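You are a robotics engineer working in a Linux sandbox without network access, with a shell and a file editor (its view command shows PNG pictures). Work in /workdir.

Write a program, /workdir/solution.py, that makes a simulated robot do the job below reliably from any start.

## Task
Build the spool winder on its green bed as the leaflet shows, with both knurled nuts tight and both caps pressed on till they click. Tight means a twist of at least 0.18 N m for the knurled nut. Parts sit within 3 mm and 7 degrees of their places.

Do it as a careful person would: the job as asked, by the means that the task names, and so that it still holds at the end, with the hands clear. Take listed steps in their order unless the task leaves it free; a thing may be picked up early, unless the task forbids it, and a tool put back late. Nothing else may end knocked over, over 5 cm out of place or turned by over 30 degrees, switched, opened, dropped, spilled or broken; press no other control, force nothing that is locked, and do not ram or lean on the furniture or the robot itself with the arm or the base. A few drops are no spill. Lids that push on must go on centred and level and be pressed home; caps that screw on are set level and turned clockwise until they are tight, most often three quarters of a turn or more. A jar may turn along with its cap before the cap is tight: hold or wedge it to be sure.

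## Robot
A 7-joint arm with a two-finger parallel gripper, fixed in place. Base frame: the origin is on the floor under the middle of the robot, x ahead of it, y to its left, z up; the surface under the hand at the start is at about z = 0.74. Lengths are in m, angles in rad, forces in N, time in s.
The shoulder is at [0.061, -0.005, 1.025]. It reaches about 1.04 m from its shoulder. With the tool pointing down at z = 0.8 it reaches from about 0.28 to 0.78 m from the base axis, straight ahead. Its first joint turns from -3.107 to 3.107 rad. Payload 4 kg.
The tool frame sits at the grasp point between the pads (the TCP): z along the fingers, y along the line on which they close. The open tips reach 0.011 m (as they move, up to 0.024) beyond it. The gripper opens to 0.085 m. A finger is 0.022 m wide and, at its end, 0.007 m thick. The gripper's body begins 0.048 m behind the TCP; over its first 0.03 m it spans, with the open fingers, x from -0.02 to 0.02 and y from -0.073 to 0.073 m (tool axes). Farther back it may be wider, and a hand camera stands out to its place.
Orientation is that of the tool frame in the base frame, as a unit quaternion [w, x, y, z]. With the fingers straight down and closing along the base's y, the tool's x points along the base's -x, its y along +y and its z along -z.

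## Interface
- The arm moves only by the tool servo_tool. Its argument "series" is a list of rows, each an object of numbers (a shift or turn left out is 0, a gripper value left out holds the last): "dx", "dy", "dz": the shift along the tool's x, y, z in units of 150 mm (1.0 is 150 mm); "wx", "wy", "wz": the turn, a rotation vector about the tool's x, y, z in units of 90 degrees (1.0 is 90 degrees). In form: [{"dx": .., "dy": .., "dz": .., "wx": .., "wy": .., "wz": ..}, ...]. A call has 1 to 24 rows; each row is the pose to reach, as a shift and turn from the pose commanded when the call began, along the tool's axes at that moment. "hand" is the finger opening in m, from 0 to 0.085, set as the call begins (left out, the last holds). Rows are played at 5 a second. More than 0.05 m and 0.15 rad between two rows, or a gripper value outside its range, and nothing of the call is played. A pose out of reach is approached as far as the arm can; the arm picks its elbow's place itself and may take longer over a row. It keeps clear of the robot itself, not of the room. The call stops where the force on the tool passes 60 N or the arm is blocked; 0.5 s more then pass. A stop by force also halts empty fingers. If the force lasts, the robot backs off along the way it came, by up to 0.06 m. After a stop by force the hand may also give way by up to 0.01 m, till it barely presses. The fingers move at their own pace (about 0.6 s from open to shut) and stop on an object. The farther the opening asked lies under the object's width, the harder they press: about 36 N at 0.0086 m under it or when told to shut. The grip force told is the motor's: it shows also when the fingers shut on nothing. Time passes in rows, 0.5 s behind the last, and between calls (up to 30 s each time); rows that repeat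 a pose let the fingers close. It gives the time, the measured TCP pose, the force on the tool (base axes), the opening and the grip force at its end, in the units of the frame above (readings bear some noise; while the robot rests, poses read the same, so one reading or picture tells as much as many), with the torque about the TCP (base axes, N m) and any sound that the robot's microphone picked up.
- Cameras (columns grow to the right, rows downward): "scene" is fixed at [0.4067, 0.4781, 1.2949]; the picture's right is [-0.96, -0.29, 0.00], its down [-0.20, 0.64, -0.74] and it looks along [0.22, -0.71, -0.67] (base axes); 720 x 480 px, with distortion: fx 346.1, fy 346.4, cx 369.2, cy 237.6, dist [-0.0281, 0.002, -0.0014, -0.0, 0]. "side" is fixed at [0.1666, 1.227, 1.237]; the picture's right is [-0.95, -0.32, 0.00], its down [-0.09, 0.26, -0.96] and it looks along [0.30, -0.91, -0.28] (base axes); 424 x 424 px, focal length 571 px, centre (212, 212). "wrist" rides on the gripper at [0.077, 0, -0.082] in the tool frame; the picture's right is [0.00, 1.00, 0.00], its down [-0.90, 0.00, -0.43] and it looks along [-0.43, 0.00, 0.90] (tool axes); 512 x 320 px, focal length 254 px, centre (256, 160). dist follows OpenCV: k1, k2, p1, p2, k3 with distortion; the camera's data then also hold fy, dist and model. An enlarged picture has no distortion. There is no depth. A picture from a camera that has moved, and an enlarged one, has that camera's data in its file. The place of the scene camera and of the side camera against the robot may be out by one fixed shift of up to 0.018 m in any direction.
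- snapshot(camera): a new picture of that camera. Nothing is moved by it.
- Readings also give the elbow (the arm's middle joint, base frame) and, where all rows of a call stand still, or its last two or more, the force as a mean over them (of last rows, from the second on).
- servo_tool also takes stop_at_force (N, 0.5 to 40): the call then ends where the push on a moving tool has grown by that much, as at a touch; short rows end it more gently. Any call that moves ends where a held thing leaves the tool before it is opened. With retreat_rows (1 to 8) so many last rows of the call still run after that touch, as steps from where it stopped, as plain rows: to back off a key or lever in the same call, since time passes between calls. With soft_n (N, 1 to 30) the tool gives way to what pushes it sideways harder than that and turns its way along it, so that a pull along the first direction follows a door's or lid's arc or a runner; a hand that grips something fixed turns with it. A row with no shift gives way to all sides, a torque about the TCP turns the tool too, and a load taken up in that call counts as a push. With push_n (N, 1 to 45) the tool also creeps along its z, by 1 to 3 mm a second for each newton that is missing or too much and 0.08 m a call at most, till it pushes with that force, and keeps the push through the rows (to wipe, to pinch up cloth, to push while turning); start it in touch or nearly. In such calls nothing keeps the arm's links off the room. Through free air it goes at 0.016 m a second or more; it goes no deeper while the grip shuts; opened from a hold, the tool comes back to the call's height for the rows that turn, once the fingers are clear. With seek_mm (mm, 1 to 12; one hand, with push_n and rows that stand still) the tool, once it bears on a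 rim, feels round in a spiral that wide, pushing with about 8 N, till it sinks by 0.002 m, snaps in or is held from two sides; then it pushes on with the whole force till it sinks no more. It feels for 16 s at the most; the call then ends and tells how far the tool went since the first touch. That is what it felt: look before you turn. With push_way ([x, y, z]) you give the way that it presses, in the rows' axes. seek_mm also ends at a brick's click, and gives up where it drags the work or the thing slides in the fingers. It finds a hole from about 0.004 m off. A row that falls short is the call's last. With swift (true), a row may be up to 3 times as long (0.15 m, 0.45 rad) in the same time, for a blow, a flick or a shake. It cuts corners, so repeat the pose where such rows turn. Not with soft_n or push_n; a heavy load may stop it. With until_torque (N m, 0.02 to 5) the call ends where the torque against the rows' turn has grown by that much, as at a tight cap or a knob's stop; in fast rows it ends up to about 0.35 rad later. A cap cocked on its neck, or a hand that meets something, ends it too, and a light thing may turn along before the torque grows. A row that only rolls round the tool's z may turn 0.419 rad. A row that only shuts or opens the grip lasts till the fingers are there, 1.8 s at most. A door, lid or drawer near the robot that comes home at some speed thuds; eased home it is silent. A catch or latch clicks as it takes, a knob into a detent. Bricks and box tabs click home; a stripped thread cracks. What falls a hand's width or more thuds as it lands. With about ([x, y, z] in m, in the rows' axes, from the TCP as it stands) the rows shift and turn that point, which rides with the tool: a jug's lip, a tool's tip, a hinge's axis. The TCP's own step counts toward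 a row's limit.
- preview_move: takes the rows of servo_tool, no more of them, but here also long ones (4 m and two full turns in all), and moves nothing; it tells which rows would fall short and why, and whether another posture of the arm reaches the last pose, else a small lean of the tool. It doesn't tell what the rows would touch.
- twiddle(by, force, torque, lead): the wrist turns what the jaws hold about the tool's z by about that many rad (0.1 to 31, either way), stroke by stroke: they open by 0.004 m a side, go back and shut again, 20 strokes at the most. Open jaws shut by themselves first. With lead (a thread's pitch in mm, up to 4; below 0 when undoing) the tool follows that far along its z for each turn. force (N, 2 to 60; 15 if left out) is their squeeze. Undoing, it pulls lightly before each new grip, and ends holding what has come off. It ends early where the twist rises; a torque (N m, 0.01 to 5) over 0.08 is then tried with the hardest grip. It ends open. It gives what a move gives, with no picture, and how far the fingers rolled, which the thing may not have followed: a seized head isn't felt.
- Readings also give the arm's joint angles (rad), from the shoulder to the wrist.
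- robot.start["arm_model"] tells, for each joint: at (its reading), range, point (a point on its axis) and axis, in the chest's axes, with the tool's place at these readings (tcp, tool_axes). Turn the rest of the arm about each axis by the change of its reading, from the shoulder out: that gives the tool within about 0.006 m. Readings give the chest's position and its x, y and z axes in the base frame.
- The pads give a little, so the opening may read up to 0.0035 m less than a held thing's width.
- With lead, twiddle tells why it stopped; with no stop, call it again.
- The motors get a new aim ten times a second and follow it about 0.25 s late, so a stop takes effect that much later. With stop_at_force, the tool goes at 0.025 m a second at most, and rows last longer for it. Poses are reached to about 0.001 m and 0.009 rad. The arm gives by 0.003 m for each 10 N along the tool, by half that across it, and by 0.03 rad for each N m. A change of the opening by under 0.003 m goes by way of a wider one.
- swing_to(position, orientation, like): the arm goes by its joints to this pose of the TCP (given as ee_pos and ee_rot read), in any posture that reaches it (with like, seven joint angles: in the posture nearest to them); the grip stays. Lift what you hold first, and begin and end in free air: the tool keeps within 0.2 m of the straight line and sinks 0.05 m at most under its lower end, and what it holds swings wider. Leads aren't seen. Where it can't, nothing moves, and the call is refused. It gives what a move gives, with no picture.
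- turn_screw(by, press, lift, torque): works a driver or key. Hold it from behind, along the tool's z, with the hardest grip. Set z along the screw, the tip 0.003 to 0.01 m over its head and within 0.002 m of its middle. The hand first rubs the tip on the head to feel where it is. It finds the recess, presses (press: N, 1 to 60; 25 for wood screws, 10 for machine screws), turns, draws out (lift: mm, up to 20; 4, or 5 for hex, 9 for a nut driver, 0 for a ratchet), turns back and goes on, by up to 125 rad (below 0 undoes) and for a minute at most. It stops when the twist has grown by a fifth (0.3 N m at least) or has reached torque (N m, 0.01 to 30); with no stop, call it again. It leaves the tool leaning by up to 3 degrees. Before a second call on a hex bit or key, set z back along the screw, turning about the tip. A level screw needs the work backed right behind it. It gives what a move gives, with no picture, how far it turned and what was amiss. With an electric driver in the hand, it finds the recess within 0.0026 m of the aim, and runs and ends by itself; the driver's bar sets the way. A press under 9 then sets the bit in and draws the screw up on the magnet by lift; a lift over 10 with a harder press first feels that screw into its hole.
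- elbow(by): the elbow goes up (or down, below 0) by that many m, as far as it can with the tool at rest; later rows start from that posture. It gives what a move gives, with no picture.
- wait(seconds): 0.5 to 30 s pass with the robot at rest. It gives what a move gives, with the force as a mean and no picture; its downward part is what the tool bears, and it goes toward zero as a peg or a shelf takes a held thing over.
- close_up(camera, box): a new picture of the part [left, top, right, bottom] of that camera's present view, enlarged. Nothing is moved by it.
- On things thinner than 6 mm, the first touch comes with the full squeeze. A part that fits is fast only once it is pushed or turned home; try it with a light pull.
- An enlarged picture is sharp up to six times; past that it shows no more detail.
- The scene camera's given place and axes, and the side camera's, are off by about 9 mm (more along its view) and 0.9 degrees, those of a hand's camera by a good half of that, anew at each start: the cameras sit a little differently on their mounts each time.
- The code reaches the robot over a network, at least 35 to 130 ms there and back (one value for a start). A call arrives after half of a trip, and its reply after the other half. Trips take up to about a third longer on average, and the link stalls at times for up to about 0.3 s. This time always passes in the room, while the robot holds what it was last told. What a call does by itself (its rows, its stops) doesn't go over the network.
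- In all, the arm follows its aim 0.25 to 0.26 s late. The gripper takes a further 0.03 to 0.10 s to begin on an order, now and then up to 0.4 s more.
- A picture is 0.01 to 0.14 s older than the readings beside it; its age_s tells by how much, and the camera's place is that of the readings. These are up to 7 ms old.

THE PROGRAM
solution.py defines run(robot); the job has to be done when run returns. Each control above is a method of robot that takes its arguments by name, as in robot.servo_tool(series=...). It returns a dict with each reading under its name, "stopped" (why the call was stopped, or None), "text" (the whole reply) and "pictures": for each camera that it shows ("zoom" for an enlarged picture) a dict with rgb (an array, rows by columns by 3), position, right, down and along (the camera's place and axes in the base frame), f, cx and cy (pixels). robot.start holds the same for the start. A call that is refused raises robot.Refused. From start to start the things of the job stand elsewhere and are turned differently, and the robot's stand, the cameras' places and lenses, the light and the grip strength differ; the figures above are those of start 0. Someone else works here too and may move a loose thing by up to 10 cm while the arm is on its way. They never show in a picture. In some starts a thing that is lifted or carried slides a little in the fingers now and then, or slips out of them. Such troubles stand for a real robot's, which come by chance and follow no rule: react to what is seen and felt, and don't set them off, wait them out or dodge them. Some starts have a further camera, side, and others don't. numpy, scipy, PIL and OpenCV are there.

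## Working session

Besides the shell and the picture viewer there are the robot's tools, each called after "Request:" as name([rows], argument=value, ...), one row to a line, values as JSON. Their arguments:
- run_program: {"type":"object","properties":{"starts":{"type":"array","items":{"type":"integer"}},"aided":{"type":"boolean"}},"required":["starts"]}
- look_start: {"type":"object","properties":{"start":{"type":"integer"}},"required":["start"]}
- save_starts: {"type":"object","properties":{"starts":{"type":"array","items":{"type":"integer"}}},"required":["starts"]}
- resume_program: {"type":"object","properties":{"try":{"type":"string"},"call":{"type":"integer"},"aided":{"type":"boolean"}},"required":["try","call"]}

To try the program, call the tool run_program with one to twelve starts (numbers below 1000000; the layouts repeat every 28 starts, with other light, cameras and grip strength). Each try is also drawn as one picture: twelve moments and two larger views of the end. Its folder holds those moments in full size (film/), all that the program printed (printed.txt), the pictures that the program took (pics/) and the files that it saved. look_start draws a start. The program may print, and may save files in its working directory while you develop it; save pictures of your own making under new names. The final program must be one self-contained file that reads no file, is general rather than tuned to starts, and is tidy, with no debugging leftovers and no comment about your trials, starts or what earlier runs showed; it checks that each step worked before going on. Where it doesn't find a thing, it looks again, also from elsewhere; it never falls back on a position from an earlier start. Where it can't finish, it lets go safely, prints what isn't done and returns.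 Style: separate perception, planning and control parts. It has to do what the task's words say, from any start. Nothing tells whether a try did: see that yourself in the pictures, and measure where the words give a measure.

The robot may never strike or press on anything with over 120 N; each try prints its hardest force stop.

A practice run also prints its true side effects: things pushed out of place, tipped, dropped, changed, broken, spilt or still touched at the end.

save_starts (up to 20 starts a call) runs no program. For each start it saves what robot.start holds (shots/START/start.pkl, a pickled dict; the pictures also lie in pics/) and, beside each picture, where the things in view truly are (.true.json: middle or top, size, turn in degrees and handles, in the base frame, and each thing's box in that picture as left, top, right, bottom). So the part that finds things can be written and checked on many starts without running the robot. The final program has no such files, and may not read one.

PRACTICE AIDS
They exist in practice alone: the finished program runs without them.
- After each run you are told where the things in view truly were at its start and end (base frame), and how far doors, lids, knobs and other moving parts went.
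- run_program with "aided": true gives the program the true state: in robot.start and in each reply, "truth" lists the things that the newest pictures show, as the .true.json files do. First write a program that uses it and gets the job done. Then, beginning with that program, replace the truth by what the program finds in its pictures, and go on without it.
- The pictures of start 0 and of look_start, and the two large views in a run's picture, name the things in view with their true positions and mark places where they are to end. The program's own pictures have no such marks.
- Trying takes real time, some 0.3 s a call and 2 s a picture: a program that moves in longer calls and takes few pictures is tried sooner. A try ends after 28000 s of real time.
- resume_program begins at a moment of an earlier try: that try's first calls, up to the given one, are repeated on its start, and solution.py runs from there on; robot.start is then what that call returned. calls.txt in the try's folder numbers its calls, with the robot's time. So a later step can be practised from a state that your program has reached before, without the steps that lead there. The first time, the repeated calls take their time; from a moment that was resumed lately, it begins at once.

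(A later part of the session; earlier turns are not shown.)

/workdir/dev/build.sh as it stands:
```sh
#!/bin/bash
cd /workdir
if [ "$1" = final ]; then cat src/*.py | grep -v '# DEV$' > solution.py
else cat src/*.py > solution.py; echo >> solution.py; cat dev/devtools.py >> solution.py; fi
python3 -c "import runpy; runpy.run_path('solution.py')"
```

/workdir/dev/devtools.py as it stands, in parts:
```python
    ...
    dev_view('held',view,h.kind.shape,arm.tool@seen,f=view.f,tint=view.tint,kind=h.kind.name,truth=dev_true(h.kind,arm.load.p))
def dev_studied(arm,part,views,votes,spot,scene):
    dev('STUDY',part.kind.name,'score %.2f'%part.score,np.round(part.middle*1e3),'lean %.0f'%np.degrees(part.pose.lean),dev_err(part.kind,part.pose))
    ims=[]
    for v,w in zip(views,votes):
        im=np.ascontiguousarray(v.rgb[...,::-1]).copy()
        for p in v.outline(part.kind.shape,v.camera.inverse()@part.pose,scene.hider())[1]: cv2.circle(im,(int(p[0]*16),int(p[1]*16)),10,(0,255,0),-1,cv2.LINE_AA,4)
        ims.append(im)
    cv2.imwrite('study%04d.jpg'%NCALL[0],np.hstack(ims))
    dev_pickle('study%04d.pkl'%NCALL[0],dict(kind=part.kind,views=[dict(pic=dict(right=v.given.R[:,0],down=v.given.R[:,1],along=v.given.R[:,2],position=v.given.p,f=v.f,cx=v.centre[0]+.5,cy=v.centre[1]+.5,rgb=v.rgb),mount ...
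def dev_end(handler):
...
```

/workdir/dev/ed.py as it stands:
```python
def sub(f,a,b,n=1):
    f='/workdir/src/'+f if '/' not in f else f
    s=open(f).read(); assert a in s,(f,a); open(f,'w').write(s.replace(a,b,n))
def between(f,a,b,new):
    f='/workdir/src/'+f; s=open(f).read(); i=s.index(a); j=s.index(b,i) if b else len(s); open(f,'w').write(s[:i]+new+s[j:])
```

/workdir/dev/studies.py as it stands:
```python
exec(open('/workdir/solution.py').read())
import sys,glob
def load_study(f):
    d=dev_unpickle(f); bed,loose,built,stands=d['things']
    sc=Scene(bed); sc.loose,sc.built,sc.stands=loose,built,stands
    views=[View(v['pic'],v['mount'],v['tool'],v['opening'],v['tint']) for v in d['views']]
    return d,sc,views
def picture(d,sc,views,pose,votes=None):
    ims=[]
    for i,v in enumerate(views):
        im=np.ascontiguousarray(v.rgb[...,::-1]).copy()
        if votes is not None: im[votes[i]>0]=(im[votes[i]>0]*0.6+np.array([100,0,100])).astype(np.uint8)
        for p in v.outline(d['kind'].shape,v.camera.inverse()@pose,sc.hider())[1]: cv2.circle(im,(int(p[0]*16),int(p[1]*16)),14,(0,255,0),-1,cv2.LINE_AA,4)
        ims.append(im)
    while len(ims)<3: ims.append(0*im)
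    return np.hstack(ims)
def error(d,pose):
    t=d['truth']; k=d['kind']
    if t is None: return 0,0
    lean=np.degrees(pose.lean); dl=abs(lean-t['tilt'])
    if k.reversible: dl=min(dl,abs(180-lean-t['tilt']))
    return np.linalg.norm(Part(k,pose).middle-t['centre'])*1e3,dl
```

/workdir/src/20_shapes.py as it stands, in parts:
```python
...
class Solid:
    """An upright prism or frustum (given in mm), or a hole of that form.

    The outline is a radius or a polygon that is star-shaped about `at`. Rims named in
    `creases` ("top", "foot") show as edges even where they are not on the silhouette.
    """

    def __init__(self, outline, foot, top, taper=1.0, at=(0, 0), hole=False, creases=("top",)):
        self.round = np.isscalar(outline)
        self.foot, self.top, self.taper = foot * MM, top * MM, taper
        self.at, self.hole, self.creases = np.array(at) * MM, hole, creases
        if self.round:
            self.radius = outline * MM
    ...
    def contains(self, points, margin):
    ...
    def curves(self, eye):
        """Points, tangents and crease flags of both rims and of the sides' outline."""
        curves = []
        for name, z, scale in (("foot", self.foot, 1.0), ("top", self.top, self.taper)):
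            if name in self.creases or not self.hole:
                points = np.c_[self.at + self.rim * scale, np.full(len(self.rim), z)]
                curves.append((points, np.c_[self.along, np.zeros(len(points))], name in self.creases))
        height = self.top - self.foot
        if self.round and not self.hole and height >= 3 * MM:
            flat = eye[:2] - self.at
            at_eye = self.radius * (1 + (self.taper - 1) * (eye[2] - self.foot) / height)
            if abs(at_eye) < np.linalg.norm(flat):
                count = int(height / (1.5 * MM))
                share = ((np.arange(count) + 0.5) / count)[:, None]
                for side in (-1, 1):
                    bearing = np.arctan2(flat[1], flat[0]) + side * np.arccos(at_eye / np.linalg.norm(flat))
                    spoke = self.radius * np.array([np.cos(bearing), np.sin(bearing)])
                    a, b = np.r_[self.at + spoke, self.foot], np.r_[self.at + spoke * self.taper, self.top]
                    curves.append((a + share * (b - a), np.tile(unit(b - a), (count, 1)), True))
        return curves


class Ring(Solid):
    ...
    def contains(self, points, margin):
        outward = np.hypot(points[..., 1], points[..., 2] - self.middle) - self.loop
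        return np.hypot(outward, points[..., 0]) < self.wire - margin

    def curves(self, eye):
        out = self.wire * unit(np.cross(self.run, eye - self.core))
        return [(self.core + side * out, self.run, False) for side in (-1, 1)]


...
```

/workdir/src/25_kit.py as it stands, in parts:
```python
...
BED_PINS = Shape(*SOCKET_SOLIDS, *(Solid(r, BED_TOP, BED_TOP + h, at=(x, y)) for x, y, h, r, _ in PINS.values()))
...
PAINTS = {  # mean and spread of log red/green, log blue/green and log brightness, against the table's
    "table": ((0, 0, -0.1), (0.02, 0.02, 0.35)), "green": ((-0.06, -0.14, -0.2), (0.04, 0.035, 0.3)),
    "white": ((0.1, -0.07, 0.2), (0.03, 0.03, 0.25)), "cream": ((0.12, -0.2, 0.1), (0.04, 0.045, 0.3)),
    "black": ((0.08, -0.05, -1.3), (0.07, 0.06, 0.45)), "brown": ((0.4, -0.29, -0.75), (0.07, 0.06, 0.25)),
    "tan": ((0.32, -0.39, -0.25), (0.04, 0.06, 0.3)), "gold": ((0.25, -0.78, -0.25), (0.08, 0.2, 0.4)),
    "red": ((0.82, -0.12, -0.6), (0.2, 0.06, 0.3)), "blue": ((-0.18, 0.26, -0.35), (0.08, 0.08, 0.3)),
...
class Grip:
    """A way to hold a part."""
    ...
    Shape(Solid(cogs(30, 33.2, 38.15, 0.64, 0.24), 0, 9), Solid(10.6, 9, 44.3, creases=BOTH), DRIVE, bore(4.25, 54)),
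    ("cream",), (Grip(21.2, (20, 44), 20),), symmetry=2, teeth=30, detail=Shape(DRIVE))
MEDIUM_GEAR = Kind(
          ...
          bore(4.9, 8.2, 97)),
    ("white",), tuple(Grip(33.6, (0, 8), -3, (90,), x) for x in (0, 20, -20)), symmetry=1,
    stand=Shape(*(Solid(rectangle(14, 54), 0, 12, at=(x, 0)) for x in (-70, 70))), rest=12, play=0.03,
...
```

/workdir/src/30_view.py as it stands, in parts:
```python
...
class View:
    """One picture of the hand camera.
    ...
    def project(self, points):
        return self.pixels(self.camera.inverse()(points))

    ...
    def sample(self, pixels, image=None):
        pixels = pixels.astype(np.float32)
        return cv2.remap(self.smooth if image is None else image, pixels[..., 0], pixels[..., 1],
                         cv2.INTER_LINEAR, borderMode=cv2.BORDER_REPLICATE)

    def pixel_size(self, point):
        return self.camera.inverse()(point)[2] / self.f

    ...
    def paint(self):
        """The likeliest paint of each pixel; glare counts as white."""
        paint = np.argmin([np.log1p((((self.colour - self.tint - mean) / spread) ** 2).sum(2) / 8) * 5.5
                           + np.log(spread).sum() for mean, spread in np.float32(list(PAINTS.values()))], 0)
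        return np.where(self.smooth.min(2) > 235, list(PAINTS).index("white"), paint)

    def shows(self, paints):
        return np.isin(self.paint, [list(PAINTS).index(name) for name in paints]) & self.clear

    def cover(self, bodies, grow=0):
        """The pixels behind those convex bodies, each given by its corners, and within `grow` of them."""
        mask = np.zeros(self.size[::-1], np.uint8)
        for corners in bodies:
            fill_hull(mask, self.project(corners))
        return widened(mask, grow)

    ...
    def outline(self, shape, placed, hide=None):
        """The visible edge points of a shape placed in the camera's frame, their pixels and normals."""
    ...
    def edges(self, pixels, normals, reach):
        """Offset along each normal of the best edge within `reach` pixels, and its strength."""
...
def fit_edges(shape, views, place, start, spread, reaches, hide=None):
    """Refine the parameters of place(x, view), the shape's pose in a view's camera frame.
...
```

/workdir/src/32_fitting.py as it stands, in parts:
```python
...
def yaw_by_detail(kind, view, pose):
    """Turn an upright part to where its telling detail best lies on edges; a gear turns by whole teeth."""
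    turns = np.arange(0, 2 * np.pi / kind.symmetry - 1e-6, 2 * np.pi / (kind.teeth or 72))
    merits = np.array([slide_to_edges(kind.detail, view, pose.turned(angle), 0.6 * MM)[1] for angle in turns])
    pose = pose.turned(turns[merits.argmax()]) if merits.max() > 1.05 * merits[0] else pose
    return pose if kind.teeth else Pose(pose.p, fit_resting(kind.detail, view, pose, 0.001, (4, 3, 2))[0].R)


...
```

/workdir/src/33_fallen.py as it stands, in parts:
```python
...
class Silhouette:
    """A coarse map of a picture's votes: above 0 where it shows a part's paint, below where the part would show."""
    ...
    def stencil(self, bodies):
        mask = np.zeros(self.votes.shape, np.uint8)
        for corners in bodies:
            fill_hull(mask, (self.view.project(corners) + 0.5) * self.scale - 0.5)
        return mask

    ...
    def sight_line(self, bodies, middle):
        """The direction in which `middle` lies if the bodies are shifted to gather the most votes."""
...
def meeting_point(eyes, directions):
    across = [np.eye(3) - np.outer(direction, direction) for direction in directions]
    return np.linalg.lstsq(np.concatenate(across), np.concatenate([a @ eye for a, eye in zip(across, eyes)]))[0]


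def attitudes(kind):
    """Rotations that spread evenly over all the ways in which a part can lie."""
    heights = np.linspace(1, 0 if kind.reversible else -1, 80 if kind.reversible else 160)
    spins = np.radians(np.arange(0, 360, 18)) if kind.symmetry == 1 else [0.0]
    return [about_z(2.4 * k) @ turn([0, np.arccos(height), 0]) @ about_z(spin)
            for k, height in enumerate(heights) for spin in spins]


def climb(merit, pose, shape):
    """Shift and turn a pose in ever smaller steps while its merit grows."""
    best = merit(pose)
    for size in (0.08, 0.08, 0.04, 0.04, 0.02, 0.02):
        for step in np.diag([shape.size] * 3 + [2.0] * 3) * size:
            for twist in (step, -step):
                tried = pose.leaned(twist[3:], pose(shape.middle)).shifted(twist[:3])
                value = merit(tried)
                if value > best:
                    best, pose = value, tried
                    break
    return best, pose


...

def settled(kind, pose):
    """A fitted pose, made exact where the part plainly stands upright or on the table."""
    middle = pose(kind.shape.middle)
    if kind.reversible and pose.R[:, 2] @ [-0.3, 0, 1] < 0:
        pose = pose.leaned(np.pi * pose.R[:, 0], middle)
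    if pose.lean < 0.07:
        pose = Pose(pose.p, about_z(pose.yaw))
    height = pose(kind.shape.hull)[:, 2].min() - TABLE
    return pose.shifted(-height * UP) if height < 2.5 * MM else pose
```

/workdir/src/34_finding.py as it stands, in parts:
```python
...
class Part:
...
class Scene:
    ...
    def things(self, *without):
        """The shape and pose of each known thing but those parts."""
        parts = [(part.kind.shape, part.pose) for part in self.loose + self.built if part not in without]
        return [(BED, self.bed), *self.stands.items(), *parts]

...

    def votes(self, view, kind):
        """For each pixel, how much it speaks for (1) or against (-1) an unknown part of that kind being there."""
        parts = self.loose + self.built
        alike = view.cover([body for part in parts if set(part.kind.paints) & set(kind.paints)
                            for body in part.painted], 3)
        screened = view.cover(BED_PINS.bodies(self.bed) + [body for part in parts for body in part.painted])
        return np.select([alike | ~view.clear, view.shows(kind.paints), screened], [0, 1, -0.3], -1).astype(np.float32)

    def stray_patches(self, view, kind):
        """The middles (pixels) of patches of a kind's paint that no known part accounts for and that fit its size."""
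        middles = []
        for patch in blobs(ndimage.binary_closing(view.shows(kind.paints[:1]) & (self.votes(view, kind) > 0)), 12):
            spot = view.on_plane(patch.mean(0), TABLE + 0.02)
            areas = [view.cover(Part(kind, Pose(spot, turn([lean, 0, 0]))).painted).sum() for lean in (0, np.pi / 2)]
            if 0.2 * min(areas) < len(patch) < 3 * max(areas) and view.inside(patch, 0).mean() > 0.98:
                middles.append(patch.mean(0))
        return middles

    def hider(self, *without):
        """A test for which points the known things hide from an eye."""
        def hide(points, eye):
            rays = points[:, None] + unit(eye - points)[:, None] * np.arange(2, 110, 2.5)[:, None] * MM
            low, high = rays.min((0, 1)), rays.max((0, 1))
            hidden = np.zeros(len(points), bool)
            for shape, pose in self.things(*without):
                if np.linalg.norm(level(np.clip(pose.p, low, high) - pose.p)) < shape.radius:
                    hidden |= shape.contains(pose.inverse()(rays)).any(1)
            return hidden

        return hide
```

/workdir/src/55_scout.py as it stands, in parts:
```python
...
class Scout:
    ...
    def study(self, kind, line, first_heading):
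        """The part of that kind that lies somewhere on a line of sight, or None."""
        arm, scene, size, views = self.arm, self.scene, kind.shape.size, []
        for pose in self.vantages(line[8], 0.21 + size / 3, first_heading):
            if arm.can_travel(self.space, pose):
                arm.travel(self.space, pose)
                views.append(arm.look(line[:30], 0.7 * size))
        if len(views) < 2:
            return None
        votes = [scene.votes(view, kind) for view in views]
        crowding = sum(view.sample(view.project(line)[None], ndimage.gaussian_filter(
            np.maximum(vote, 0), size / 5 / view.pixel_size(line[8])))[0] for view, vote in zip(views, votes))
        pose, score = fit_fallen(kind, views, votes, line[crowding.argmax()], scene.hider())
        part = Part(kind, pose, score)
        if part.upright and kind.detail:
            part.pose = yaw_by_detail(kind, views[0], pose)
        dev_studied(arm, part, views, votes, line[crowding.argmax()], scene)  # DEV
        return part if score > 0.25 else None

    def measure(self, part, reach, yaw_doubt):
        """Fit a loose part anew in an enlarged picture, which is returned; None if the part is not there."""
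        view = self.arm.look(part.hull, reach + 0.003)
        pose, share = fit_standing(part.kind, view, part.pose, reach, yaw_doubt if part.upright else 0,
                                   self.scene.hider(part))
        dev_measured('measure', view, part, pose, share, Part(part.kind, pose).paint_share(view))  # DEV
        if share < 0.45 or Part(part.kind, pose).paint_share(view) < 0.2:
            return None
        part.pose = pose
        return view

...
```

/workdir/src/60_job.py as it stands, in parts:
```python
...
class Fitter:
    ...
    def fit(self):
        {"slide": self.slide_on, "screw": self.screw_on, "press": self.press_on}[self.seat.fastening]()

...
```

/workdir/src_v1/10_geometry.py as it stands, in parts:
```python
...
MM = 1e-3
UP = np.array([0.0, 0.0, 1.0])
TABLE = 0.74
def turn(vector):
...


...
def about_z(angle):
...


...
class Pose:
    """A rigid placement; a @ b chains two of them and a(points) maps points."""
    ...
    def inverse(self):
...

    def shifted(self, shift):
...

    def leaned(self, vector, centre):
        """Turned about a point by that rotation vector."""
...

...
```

View /tmp/m.jpg

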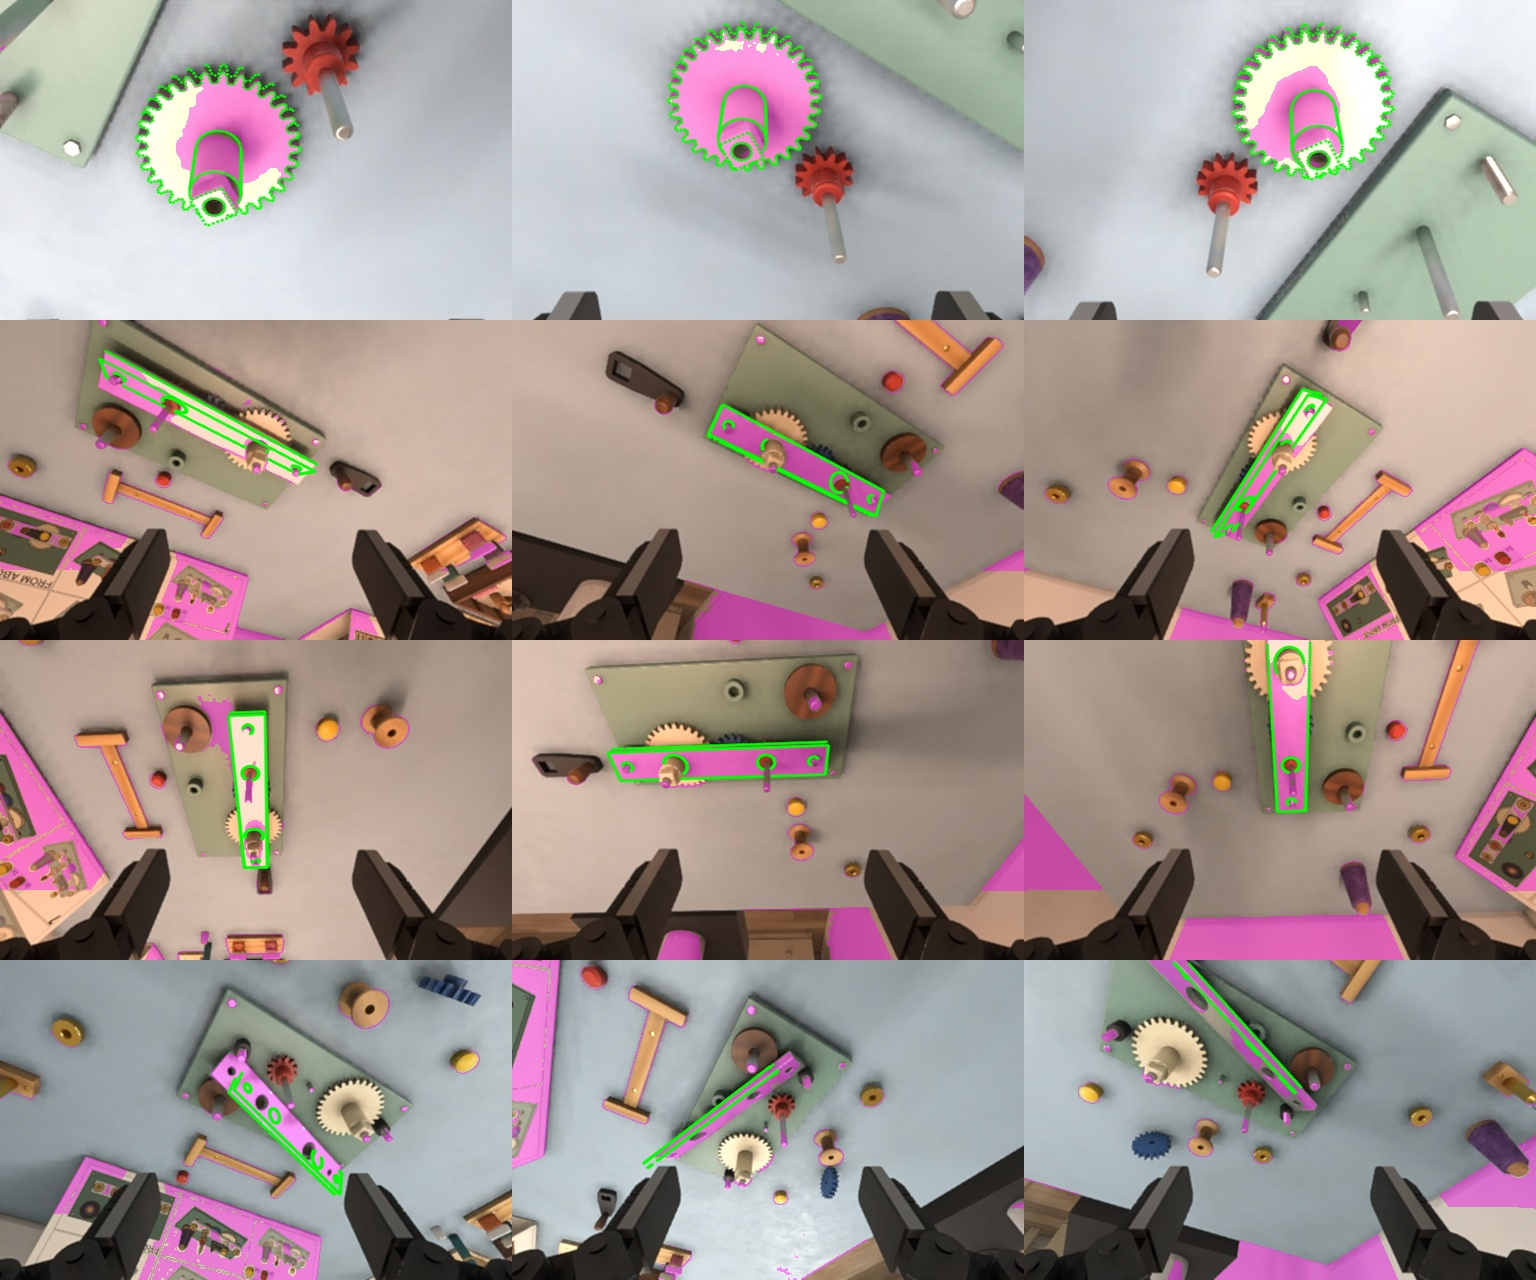

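```bash
cd /workdir/runs; grep -h "  seated\|  measure" 01[89]*/log.txt 02*/log.txt | awk '{for(i=1;i<=NF;i++){if($i~/^s[01]\./)s=substr($i,2); if($i~/^p[01]\./)p=substr($i,2)}; if ((s<0.6||p<0.45) && $0!~/medium gear/ && $0~/ p[01]\./) print}' | cut -c1-130 | head -50; grep -h "  seated" 024*/log.txt | wc -l; grep -h "  lowered" 024*/log.txt | wc -l;  grep -h "since the first touch" 024*/log.txt | wc -l
```

```text
[149 #93]   seated large gear d [ 0.02 -0.12 -0.24] -2.8 s0.96 p0.00 err[1 1 0] y0 t0
[264 #165]   seated spindle gear d [-0.13 -0.04  0.72] -0.8 s0.83 p0.00 err[0 0 0] y0 t0
[286 #174]   measure spacer d [-0.04  0.35  0.  ] 0.0 s0.59 p0.99 err[0 0 0] y0 t0
[305 #186]   seated spacer d [-0.21  0.1  -0.55] -0.0 s0.70 p0.00 err[ 0  0 -1] y0 t0
[357 #215]   seated spacer d [ 0.45  0.38 -0.56] -0.0 s0.77 p0.00 err[ 0  1 -1] y0 t0
[393 #237]   seated cone disc d [0.32 0.57 0.53] 0.0 s0.99 p0.00 err[1 1 0] y0 t0
[463 #280]   seated gear bridge d [ 0.48  0.35 -0.79] 0.0 s1.00 p0.00 err[ 0  0 -1] y-0 t0
[161 #93]   seated large gear d [-0.24 -0.14 -0.45] 0.1 s0.96 p0.00 err[-1  0  0] y0 t0
[249 #146]   seated spindle gear d [ 0.41 -0.35 -0.34] -3.4 s0.94 p0.00 err[ 0  0 -1] y-0 t0
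[270 #157]   measure spacer d [-0.69 -0.48  0.  ] -0.0 s0.58 p0.98 err[-1  1  0] y0 t0
[294 #173]   seated spacer d [ 0.48 -0.3   2.53] -0.0 s0.88 p0.00 err[0 0 3] y0 t0
[322 #187]   measure spacer d [ 0.41 -0.52  0.  ] -0.0 s0.58 p0.81 err[0 2 3] y0 t0
[370 #207]   seated spacer d [0.75 0.18 2.6 ] -0.0 s0.86 p0.00 err[0 1 3] y0 t0
[432 #240]   seated spacer d [ 0.65  0.21 -0.36] -0.0 s0.73 p0.00 err[0 0 0] y0 t0
[451 #249]   measure spacer d [0.28 0.01 0.  ] 0.0 s0.59 p0.98 err[0 0 0] y0 t0
[477 #267]   seated spacer d [0.5  0.33 1.15] -0.0 s0.91 p0.00 err[0 0 1] y0 t0
[555 #313]   seated cone disc d [ 0.66 -0.06  0.39] -0.0 s0.95 p0.00 err[0 0 0] y0 t0
[596 #339]   seated gear bridge d [-0.42  0.3  -0.45] -0.0 s1.00 p0.00 err[0 0 0] y0 t0
[829 #373]   seated knurled nut d [ 0.44 -0.54 -0.15] -0.0 s0.78 p0.00 err[0 0 0] y0 t0
[1050 #409]   seated knurled nut d [-0.04 -0.53  0.12] -0.0 s0.79 p0.00 err[0 0 0] y0 t0
[1084 #432]   seated thread guide d [-0.33 -0.05 -1.63] -0.4 s0.90 p0.00 err[-1  0 -2] y1 t0
[1119 #456]   seated crank handle d [ 0.42 -0.24  2.2 ] -1.1 s0.67 p0.00 err[0 2 3] y-0 t7
[1158 #480]   seated bare spool d [-0.47  0.85  1.03] 0.0 s0.99 p0.00 err[-1  0  0] y0 t0
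[1195 #505]   seated silk cone d [ 0.32  0.75 -0.01] -0.0 s0.89 p0.00 err[ 0  0 -1] y0 t0
[1268 #550]   seated crank cap d [ 0.33 -0.27  0.18] -0.0 s1.00 p0.00 err[0 1 0] y0 t0
[119 #72]   measure large gear d [7.97 0.66 0.  ] 145.9 s0.12 p0.32 err[-38 -21   0] y-33 t0
[164 #102]   seated large gear d [-0.55 -0.42 -0.5 ] -0.2 s0.94 p0.00 err[ 0 -1 -1] y-0 t0
[271 #173]   seated spindle gear d [ 0.21 -0.49  0.28] -0.2 s0.84 p0.00 err[0 0 0] y-0 t0
[362 #220]   seated spacer d [-0.53  0.01  1.22] -0.0 s0.73 p0.00 err[1 0 1] y0 t0
[409 #250]   seated spacer d [ 0.55 -0.53  0.99] -0.0 s0.89 p0.00 err[1 0 1] y0 t0
[446 #273]   seated cone disc d [ 0.42 -0.19 -0.76] -0.0 s0.94 p0.00 err[ 0  0 -1] y0 t0
[484 #299]   seated gear bridge d [ 0.47 -0.41 -0.19] -0.0 s1.00 p0.00 err[ 0 -1  0] y-0 t0
[727 #350]   seated knurled nut d [ 0.4  -0.14  0.82] -0.0 s0.80 p0.00 err[1 0 1] y0 t0
[952 #390]   seated knurled nut d [ 0.19 -0.19  0.07] -0.0 s0.82 p0.00 err[0 0 0] y0 t0
[984 #412]   seated thread guide d [-0.09 -0.11 -1.37] -0.9 s0.89 p0.00 err[ 0  0 -1] y0 t0
[1020 #438]   seated crank handle d [-0.11 -0.58  1.82] -0.2 s0.61 p0.00 err[0 1 3] y-0 t7
[1053 #459]   seated bare spool d [ 0.24 -0.89  0.74] 0.0 s0.89 p0.00 err[-1  0 -1] y0 t0
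[1113 #489]   seated silk cone d [ 0.41 -0.79  0.08] -0.0 s0.85 p0.00 err[1 0 0] y0 t0
[1187 #537]   seated crank cap d [ 0.14 -0.35 -0.64] -0.0 s1.00 p0.00 err[ 0  0 -1] y0 t0
[1251 #582]   seated spool cap d [ 0.11 -0.44  0.07] -0.0 s0.99 p0.00 err[0 0 0] y0 t0
[848 #445]   measure spacer d [-0.06 -0.22  0.  ] -0.0 s0.48 p0.97 err[ 0 -1  0] y0 t0
[930 #482]   measure spacer d [ 0.17 -0.63  0.  ] 0.0 s0.52 p0.99 err[-1  0  0] y0 t0
[264 #156]   measure spacer d [ 0.26 -0.27  0.  ] -0.0 s0.50 p0.99 err[1 0 0] y0 t0
[269 #161]   measure spacer d [-0.01  0.24  0.  ] -0.0 s0.41 p0.99 err[1 0 0] y0 t0
[311 #185]   measure spacer d [ 0.26 -0.24  0.  ] 0.0 s0.57 p1.00 err[0 0 0] y0 t0
[316 #190]   measure spacer d [ 0.35 -0.45  0.  ] 0.0 s0.45 p1.00 err[1 0 0] y0 t0
[379 #222]   measure spacer d [ 0.07 -0.47  0.  ] 0.0 s0.52 p0.99 err[1 0 0] y0 t0
[383 #226]   measure spacer d [ 0.15 -0.09  0.  ] -0.0 s0.49 p1.00 err[1 1 0] y0 t0
[1048 #428]   seated crank handle d [-0.12  0.    1.26] 6.8 s0.39 p0.86 err[2 3 2] y4 t6
[209 #135]   measure spindle gear d [0.09 0.32 0.  ] 0.3 s0.59 p0.76 err[0 0 0] y-0 t0
72
98
11
```

```bash
cd /workdir; cp -r src src_v2; cat > /tmp/e3.py <<'EOF'
exec(open('/workdir/dev/ed.py').read())
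between('33_fallen.py','def climb(','def settled','''class Study:
    """Works out how a part lies near a spot, from several views of it: first by its paint, then by its edges."""

    def __init__(self, kind, views, scene, line):
        self.kind, self.shape, self.views = kind, kind.shape, views
        votes = [scene.votes(view, kind) for view in views]
        crowding = sum(view.sample(view.project(line)[None], ndimage.gaussian_filter(
            np.maximum(vote, 0), self.shape.size / 5 / view.pixel_size(line[8])))[0] for view, vote in zip(views, votes))
        self.spot = line[crowding.argmax()]
        self.maps = [Silhouette(view, vote, self.shape, self.spot) for view, vote in zip(views, votes)]
        self.hide, self.solid = scene.hider(), scene.filler()
        corners = np.concatenate([solid.corners for solid in kind.painted])
        self.centre = (corners.min(0) + corners.max(0)) / 2
        self.arms = np.array([np.linalg.norm(np.cross(axis, corners - self.centre), axis=1).max() for axis in np.eye(3)])

    def bodies(self, pose):
        return [pose(solid.corners) for solid in self.kind.painted]

    def moved(self, pose, step):
        """The pose after a step in the part's own axes; its turn is given by the travel of the outermost points."""
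        return pose @ Pose(step[:3]).leaned(step[3:] / self.arms, self.centre + step[:3])

    def aligned(self, axes):
        """The pose with those axes that best covers the part's paint."""
        pose = Pose(self.spot - axes @ self.centre, axes)
        lines = [silhouette.sight_line(self.bodies(pose), self.spot) for silhouette in self.maps]
        return pose.shifted(meeting_point([view.camera.p for view in self.views], lines) - self.spot)

    def votes(self, pose):
        sunk = max(0.0, TABLE - pose(self.shape.hull)[:, 2].min() - 0.05 * self.shape.size) / self.shape.size
        return sum(silhouette.score(self.bodies(pose)) for silhouette in self.maps) - 2000 * sunk

    def area(self, pose):
        return max(1, sum(silhouette.stencil(self.bodies(pose)).sum() for silhouette in self.maps))

    def climbed(self, pose):
        """Shift and turn a pose in ever smaller steps while it gathers more votes."""
        best = self.votes(pose)
        for size in self.shape.size * np.array([0.08, 0.08, 0.04, 0.04, 0.02, 0.02]):
            for step in np.diag(np.minimum(size, np.r_[1, 1, 1, 0.3 * self.arms])):
                for tried in (self.moved(pose, step), self.moved(pose, -step)):
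                    value = self.votes(tried)
                    if value > best:
                        best, pose = value, tried
                        break
        return pose

    def refined(self, pose, reaches):
        x, _ = fit_edges(self.shape, self.views, lambda x, view: view.camera.inverse() @ self.moved(pose, x),
                         np.zeros(6), [0.003] * 6, reaches, self.hide)
        return self.moved(pose, x)

    def matches(self, pose):
        """For each point of the part's outline in each view, how well (0 to 1) it lies on an edge."""
        matches = [np.zeros(1)]
        for view in self.views:
            _, pixels, normals = view.outline(self.shape, view.camera.inverse() @ pose, self.hide)
            if len(pixels):
                offset, strength = view.edges(pixels, normals, 2.5)
                matches.append(np.minimum(strength / (2 * View.EDGE_FLOOR), 1) * np.exp(-0.5 * (offset / 1.3) ** 2))
        return np.concatenate(matches)

    def unlike(self, poses, count):
        """The first few of those poses that differ in attitude."""
        axes, chosen = slice(0, 3) if self.kind.symmetry == 1 else 2, []
        for pose in poses:
            if all(np.abs(pose.R[:, axes] - other.R[:, axes]).max() > 0.3 for other in chosen):
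                chosen.append(pose)
        return chosen[:count]

    def solve(self):
        """The part as it most likely lies; its score, from 0 to 1, tells how well the views bear it out."""
        guesses = sorted(map(self.aligned, attitudes(self.kind)), key=self.votes, reverse=True)[:14]
        peaks = self.unlike(sorted(map(self.climbed, guesses), key=self.votes, reverse=True), 4)
        points, area = len(self.matches(peaks[0])) + 50, self.area(peaks[0])
        flips = [about_z(np.pi), turn([np.pi, 0, 0])][self.kind.symmetry != 1:]
        others = [about_z(peaks[0].yaw)] + [pose.R @ flip for pose in peaks[:2] for flip in flips]

        def judged(pose):
            buried = self.solid(pose(self.shape.hull)).mean()
            return (self.matches(pose) - 0.3).sum() / points + 0.5 * self.votes(pose) / area - buried, pose

        fits = [judged(self.refined(pose, (10, 6, 4))) for pose in peaks + list(map(self.aligned, others))]
        chance = np.random.default_rng(0)
        for rivals, tries, spread in ((5, 5, 3), (3, 7, 3), (2, 8, 3), (1, 12, 2), (1, 8, 1)):
            for pose in self.unlike([pose for _, pose in sorted(fits, key=lambda fit: -fit[0])], rivals):
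                steps = chance.normal(0, spread * MM, (tries, 6)) * [0.4, 0.4, 0.4, 1, 1, 1]
                fits += [judged(self.refined(self.moved(pose, step), (7, 4, 2.5))) for step in steps]
        pose = max(fits, key=lambda fit: fit[0])[1]
        self.dbg = (self.matches(pose).mean(), self.votes(pose) / self.area(pose), self.solid(pose(self.shape.hull)).mean(), [(round(np.degrees(p.lean)), round(max(v for v, q in fits if q is p), 2)) for p in self.unlike([pose for _, pose in sorted(fits, key=lambda fit: -fit[0])], 3)])  # DEV
        score = self.matches(pose).mean() * np.clip(0.5 + self.votes(pose) / self.area(pose), 0, 1)
        return Part(self.kind, settled(self.kind, pose), score)


''')
between('34_finding.py','    def votes(self, view, kind)','    def stray_patches','''    def votes(self, view, kind):
        """For each pixel, how much it speaks for (1) or against (-1) an unknown part of that kind being there."""
        known = [(part.kind.paints, part.painted) for part in self.loose + self.built]
        known += [(("tan", "brown"), stand.bodies(pose)) for stand, pose in self.stands.items()]
        known += [(("white",), BED_PINS.bodies(self.bed))]
        alike = view.cover([body for paints, bodies in known if set(paints) & set(kind.paints) for body in bodies], 3)
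        screened = view.cover([body for _, bodies in known for body in bodies])
        return np.select([alike | ~view.clear, view.shows(kind.paints), screened], [0, 1, -0.3], -1).astype(np.float32)

''')
sub('34_finding.py','''        return hide

''','''        return hide

    def filler(self):
        """A test for which points lie well inside the table or a known thing."""
        def solid(points):
            inside = [shape.contains(pose.inverse()(points), 1.5 * MM) & shape.contains(pose.inverse()(points + 1.5 * MM * UP))
                      for shape, pose in self.things()]
            return np.any(inside, 0) | (points[:, 2] < TABLE - 2 * MM)

        return solid

''')
sub('25_kit.py','("cream",), (Grip(21.2','("cream", "white"), (Grip(21.2')
sub('25_kit.py','("white",), tuple(Grip(33.6','("white", "cream"), tuple(Grip(33.6')
between('55_scout.py','        votes = [scene.votes','    def measure(','''        part = Study(kind, views, scene, line).solve()
        if part.upright and kind.detail:
            part.pose = yaw_by_detail(kind, views[0], part.pose)
        dev_studied(arm, part, views, line, scene)  # DEV
        return part if part.score > 0.4 else None

''')
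sub('/workdir/dev/devtools.py','def dev_studied(arm,part,views,votes,spot,scene):','def dev_studied(arm,part,views,line,scene):')
sub('/workdir/dev/devtools.py','for v,w in zip(views,votes):','for v in views:')
sub('/workdir/dev/devtools.py','spot=spot,things','line=line,things')
EOF
python3 /tmp/e3.py; dev/build.sh; cat > dev/study_test.py <<'EOF'
exec(open('/workdir/dev/studies.py').read())
cv2.setNumThreads(1)
for f in sys.argv[1:]:
    d,sc,views=load_study(f); t0=time.time()
    line=d['line'] if 'line' in d else np.tile(d['spot'],(10,1))
    s=Study(d['kind'],views,sc,line); part=s.solve()
    print(f[5:-4],d['kind'].name,d['truth'] and d['truth']['tilt'],'err %.0f %.0f'%error(d,part.pose),'score %.2f'%part.score,'m%.2f v%.2f b%.2f'%s.dbg[:3],[(a,float(b)) for a,b in s.dbg[3]],'%.0fs'%(time.time()-t0),flush=True)
    cv2.imwrite('/tmp/st_'+f[5:-4].replace('/','_')+'.jpg',picture(d,sc,views,part.pose))
EOF
export OMP_NUM_THREADS=1; ls runs/022_start13/study0{097,104,170,437,682,747}.pkl runs/022_start3/study0{182,464,587,631,645,658,709,717,752}.pkl runs/024_start1/study0{133,161,216,324,447,482}.pkl runs/024_start16/*y*.pkl runs/024_start2/study*.pkl runs/024_start9/study*.pkl > /tmp/list; time timeout 570 xargs -a /tmp/list -P2 -n14 python3 dev/study_test.py
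```

```text
022_start3/study0752 knurled nut 90 err 1 1 score 0.81 m0.81 v0.72 b0.00 [(91, 0.83), (90, 0.6), (53, 0.32)] 7s
022_start13/study0097 large gear 0 err 1 0 score 0.80 m0.82 v0.47 b0.00 [(0, 0.75), (19, 0.18), (22, 0.12)] 16s
024_start1/study0133 medium gear 0 err 1 0 score 0.87 m0.87 v0.59 b0.00 [(0, 1.64), (22, 0.52), (174, 0.49)] 15s
022_start13/study0104 large gear 0 err 299 120 score 0.06 m0.26 v-0.27 b0.00 [(120, -0.18), (110, -0.2), (83, -0.26)] 9s
022_start13/study0170 medium gear 90 err 1 0 score 0.80 m0.80 v0.74 b0.00 [(90, 0.85), (90, 0.77), (82, 0.3)] 5s
022_start13/study0437 spindle gear 102 err 2 1 score 0.70 m0.70 v0.69 b0.00 [(101, 0.73), (93, 0.38), (67, 0.36)] 9s
024_start1/study0161 medium gear 0 err 1 0 score 0.85 m0.85 v0.59 b0.00 [(0, 1.56), (27, 0.42), (156, 0.39)] 21s
024_start1/study0216 medium gear 0 err 1 0 score 0.87 m0.87 v0.59 b0.00 [(0, 1.63), (18, 0.51), (171, 0.46)] 12s
022_start13/study0682 gear bridge 7 err 1 0 score 0.64 m0.83 v0.27 b0.00 [(7, 0.7), (7, 0.58), (164, 0.46)] 25s
024_start1/study0324 medium gear 0 err 1 0 score 0.86 m0.86 v0.59 b0.00 [(0, 0.86), (22, 0.4), (163, 0.37)] 11s
022_start13/study0747 knurled nut 90 err 1 1 score 0.75 m0.75 v0.68 b0.00 [(91, 0.75), (87, 0.53), (103, 0.36)] 7s
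024_start1/study0447 medium gear 160 err 7 140 score 0.64 m0.64 v0.66 b0.00 [(20, 1.03), (160, 0.86)] 9s
022_start3/study0182 medium gear 90 err 1 0 score 0.78 m0.78 v0.71 b0.00 [(90, 0.82), (90, 0.63), (60, 0.3)] 9s
022_start3/study0464 spacer 0 err 412 80 score 0.00 m0.41 v-1.09 b0.13 [(80, -0.61), (63, -0.74), (91, -0.77)] 3s
024_start1/study0482 medium gear 15 err 1 0 score 0.81 m0.81 v0.68 b0.00 [(15, 1.56), (165, 0.85), (146, 0.4)] 9s
024_start16/study0213 spacer 0 err 1 0 score 0.73 m0.73 v0.85 b0.00 [(1, 0.8), (180, 0.69), (92, 0.51)] 5s
024_start16/study0444 crank handle 6 err 1 0 score 0.77 m0.77 v0.64 b0.00 [(6, 0.77), (14, 0.25), (25, 0.19)] 19s
022_start3/study0587 gear bridge 41 err 1 1 score 0.86 m0.86 v0.50 b0.00 [(40, 0.84), (41, 0.75), (13, 0.47)] 30s
024_start2/study0265 gear bridge 0 err 2 12 score 0.43 m0.81 v0.03 b0.00 [(168, 0.55), (168, 0.54), (165, 0.54)] 23s
022_start3/study0631 gear bridge 41 err 1 0 score 0.79 m0.86 v0.42 b0.00 [(41, 0.83), (41, 0.74), (139, 0.47)] 33s
024_start2/study0277 gear bridge 0 err 1 0 score 0.37 m0.70 v0.02 b0.00 [(0, 0.82), (59, 0.54), (120, 0.42)] 28s
022_start3/study0645 gear bridge 41 err 1 0 score 0.77 m0.86 v0.40 b0.00 [(41, 0.78), (41, 0.7), (92, 0.39)] 31s
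024_start2/study0291 gear bridge 0 err 1 0 score 0.40 m0.86 v-0.04 b0.00 [(1, 1.06), (2, 0.86), (17, 0.46)] 28s
022_start3/study0658 gear bridge 41 err 1 0 score 0.86 m0.87 v0.49 b0.00 [(41, 0.87), (40, 0.78), (127, 0.58)] 26s
024_start2/study0302 gear bridge 0 err 0 0 score 0.58 m0.89 v0.15 b0.00 [(2, 0.66), (2, 0.55), (166, 0.42)] 24s
024_start9/study0388 knurled nut 0 err 0 0 score 0.75 m0.75 v0.82 b0.00 [(2, 0.88), (179, 0.64), (141, 0.54)] 8s
022_start3/study0709 gear bridge 41 err 1 0 score 0.82 m0.87 v0.45 b0.00 [(41, 0.93), (40, 0.85), (63, 0.42)] 28s
022_start3/study0717 knurled nut 180 err 1 1 score 0.75 m0.75 v0.67 b0.00 [(179, 0.7), (2, 0.52), (132, 0.44)] 7s
real	3m59.219s
user	7m35.666s
sys	0m0.871s
```

```bash
cd /workdir; cat > /tmp/t.py <<'EOF'
exec(open('/workdir/dev/studies.py').read())
import collections
for f in ['024_start2/study0302','022_start13/study0682','022_start13/study0097']:
    d,sc,views=load_study('runs/%s.pkl'%f)
    for v in views:
        m=v.cover(Part(d['kind'],d['pose']).painted)&v.clear
        c=collections.Counter(v.paint[m]); print(f,[(list(PAINTS)[k],round(n/m.sum(),2),np.median(v.rgb[m&(v.paint==k)],0).astype(int).tolist()) for k,n in c.most_common(3)],'table',np.percentile(v.rgb[v.shows(['table'])&~m].max(1),[50,99]))
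EOF
python3 /tmp/t.py
```

```text
024_start2/study0302 [('table', np.float64(0.67), [255, 225, 206]), ('white', np.float64(0.22), [222, 181, 155]), ('cream', np.float64(0.07), [127, 92, 66])] table [186. 215.]
024_start2/study0302 [('white', np.float64(0.77), [202, 159, 133]), ('cream', np.float64(0.12), [173, 132, 97]), ('green', np.float64(0.06), [100, 88, 69])] table [164. 221.]
024_start2/study0302 [('white', np.float64(0.69), [229, 179, 150]), ('table', np.float64(0.14), [255, 226, 205]), ('cream', np.float64(0.13), [231, 176, 133])] table [165. 202.]
022_start13/study0682 [('white', np.float64(0.81), [255, 247, 233]), ('cream', np.float64(0.07), [173, 151, 123]), ('green', np.float64(0.05), [124, 127, 113])] table [216. 245.]
022_start13/study0682 [('white', np.float64(0.75), [196, 178, 166]), ('cream', np.float64(0.13), [191, 167, 135]), ('green', np.float64(0.07), [113, 118, 105])] table [202. 243.]
022_start13/study0682 [('white', np.float64(0.87), [255, 255, 254]), ('cream', np.float64(0.08), [199, 176, 147]), ('black', np.float64(0.02), [106, 98, 89])] table [178. 229.]
022_start13/study0097 [('cream', np.float64(0.56), [248, 217, 178]), ('white', np.float64(0.15), [255, 255, 234]), ('green', np.float64(0.14), [255, 255, 225])] table [213. 243.]
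022_start13/study0097 [('cream', np.float64(0.85), [254, 230, 189]), ('table', np.float64(0.05), [142, 144, 145]), ('black', np.float64(0.05), [104, 97, 89])] table [197. 228.]
022_start13/study0097 [('cream', np.float64(0.41), [250, 219, 179]), ('white', np.float64(0.3), [255, 255, 245]), ('green', np.float64(0.22), [255, 255, 224])] table [208. 242.]
```

```bash
cd /workdir; cat > /tmp/e4.py <<'EOF'
exec(open('/workdir/dev/ed.py').read())
sub('30_view.py','''        return np.where(self.smooth.min(2) > 235, list(PAINTS).index("white"), paint)
''','''        pale = np.isin(paint, [list(PAINTS).index(name) for name in ("table", "green")])
        glare = (self.smooth.min(2) > 235) | pale & (self.smooth.max(2) > 252)
        return np.where(glare, list(PAINTS).index("white"), paint)
''')
between('20_shapes.py','        curves = []\n        for name, z, scale','        height = self.top - self.foot','''        curves = []
        underside = eye[2] < self.foot and (self.foot == 0 or "top" in self.creases)
        for z, scale, crease in ((self.foot, 1.0, underside or "foot" in self.creases),
                                 (self.top, self.taper, "top" in self.creases)):
            if crease or not self.hole:
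                points = np.c_[self.at + self.rim * scale, np.full(len(self.rim), z)]
                curves.append((points, np.c_[self.along, np.zeros(len(points))], crease))
''')
sub('20_shapes.py','''    `creases` ("top", "foot") show as edges even where they are not on the silhouette.''','''    `creases` ("top", "foot") show from above as edges even where they are not on the silhouette.''')
EOF
python3 /tmp/e4.py; dev/build.sh; export OMP_NUM_THREADS=1; ls runs/022_start13/study0{097,170,437,747}.pkl runs/022_start3/study0{182,631,717,752}.pkl runs/024_start1/study0{133,447,482}.pkl runs/024_start16/*y*.pkl runs/024_start2/study*.pkl runs/024_start9/study*.pkl > /tmp/list; time timeout 570 xargs -a /tmp/list -P2 -n9 python3 dev/study_test.py; ls dev
```

```text
024_start1/study0447 medium gear 160 err 1 0 score 0.91 m0.91 v0.66 b0.00 [(160, 0.92), (20, 0.77), (19, 0.28)] 11s
022_start13/study0097 large gear 0 err 1 0 score 0.82 m0.82 v0.71 b0.00 [(0, 0.87), (178, 0.31)] 15s
024_start1/study0482 medium gear 15 err 1 0 score 0.81 m0.81 v0.68 b0.00 [(15, 1.03), (165, 0.82), (141, 0.31)] 11s
022_start13/study0170 medium gear 90 err 1 0 score 0.78 m0.78 v0.75 b0.00 [(90, 0.92), (90, 0.76), (82, 0.3)] 8s
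024_start16/study0213 spacer 0 err 1 0 score 0.73 m0.73 v0.84 b0.00 [(179, 0.81), (1, 0.79), (92, 0.5)] 6s
022_start13/study0437 spindle gear 102 err 2 1 score 0.72 m0.72 v0.69 b0.00 [(101, 0.79), (76, 0.38), (91, 0.37)] 9s
022_start13/study0747 knurled nut 90 err 1 0 score 0.75 m0.75 v0.68 b0.00 [(90, 0.75), (89, 0.54), (103, 0.36)] 8s
024_start16/study0444 crank handle 6 err 1 0 score 0.77 m0.77 v0.64 b0.00 [(6, 0.77), (175, 0.26), (6, 0.23)] 21s
022_start3/study0182 medium gear 90 err 1 0 score 0.78 m0.78 v0.71 b0.00 [(90, 0.82), (90, 0.68), (60, 0.29)] 11s
024_start2/study0265 gear bridge 0 err 1 0 score 0.53 m0.83 v0.14 b0.00 [(0, 0.88), (61, 0.31), (58, 0.26)] 31s
022_start3/study0631 gear bridge 41 err 1 1 score 0.78 m0.85 v0.42 b0.00 [(140, 0.86), (41, 0.83), (139, 0.76)] 35s
022_start3/study0717 knurled nut 180 err 1 1 score 0.73 m0.73 v0.68 b0.00 [(179, 0.88), (2, 0.52), (148, 0.45)] 10s
022_start3/study0752 knurled nut 90 err 1 1 score 0.81 m0.81 v0.72 b0.00 [(91, 0.8), (89, 0.61), (53, 0.31)] 6s
024_start2/study0277 gear bridge 0 err 0 0 score 0.53 m0.79 v0.18 b0.00 [(179, 0.8), (1, 0.63), (158, 0.54)] 31s
024_start1/study0133 medium gear 0 err 1 0 score 0.87 m0.87 v0.59 b0.00 [(0, 1.05), (19, 0.45), (163, 0.44)] 13s
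024_start2/study0291 gear bridge 0 err 1 0 score 0.61 m0.85 v0.21 b0.00 [(179, 0.72), (1, 0.71), (178, 0.61)] 31s
024_start2/study0302 gear bridge 0 err 0 0 score 0.68 m0.89 v0.27 b0.00 [(177, 0.73), (2, 0.69), (3, 0.59)] 38s
024_start9/study0388 knurled nut 0 err 1 0 score 0.75 m0.75 v0.82 b0.00 [(2, 0.72), (178, 0.58), (20, 0.47)] 9s
bedfit0.py
bedfit1.py
build.sh
cal8.npy
data.py
devtools.py
dims.py
drop_run.py
ed.py
exp.sh
lib0.py
mont.py
plan_all.py
rect.py
resume.pkl
studies.py
study_test.py
t1.py
tab.py
tab2.py
real	3m10.234s
user	5m3.845s
sys	0m0.515s
```

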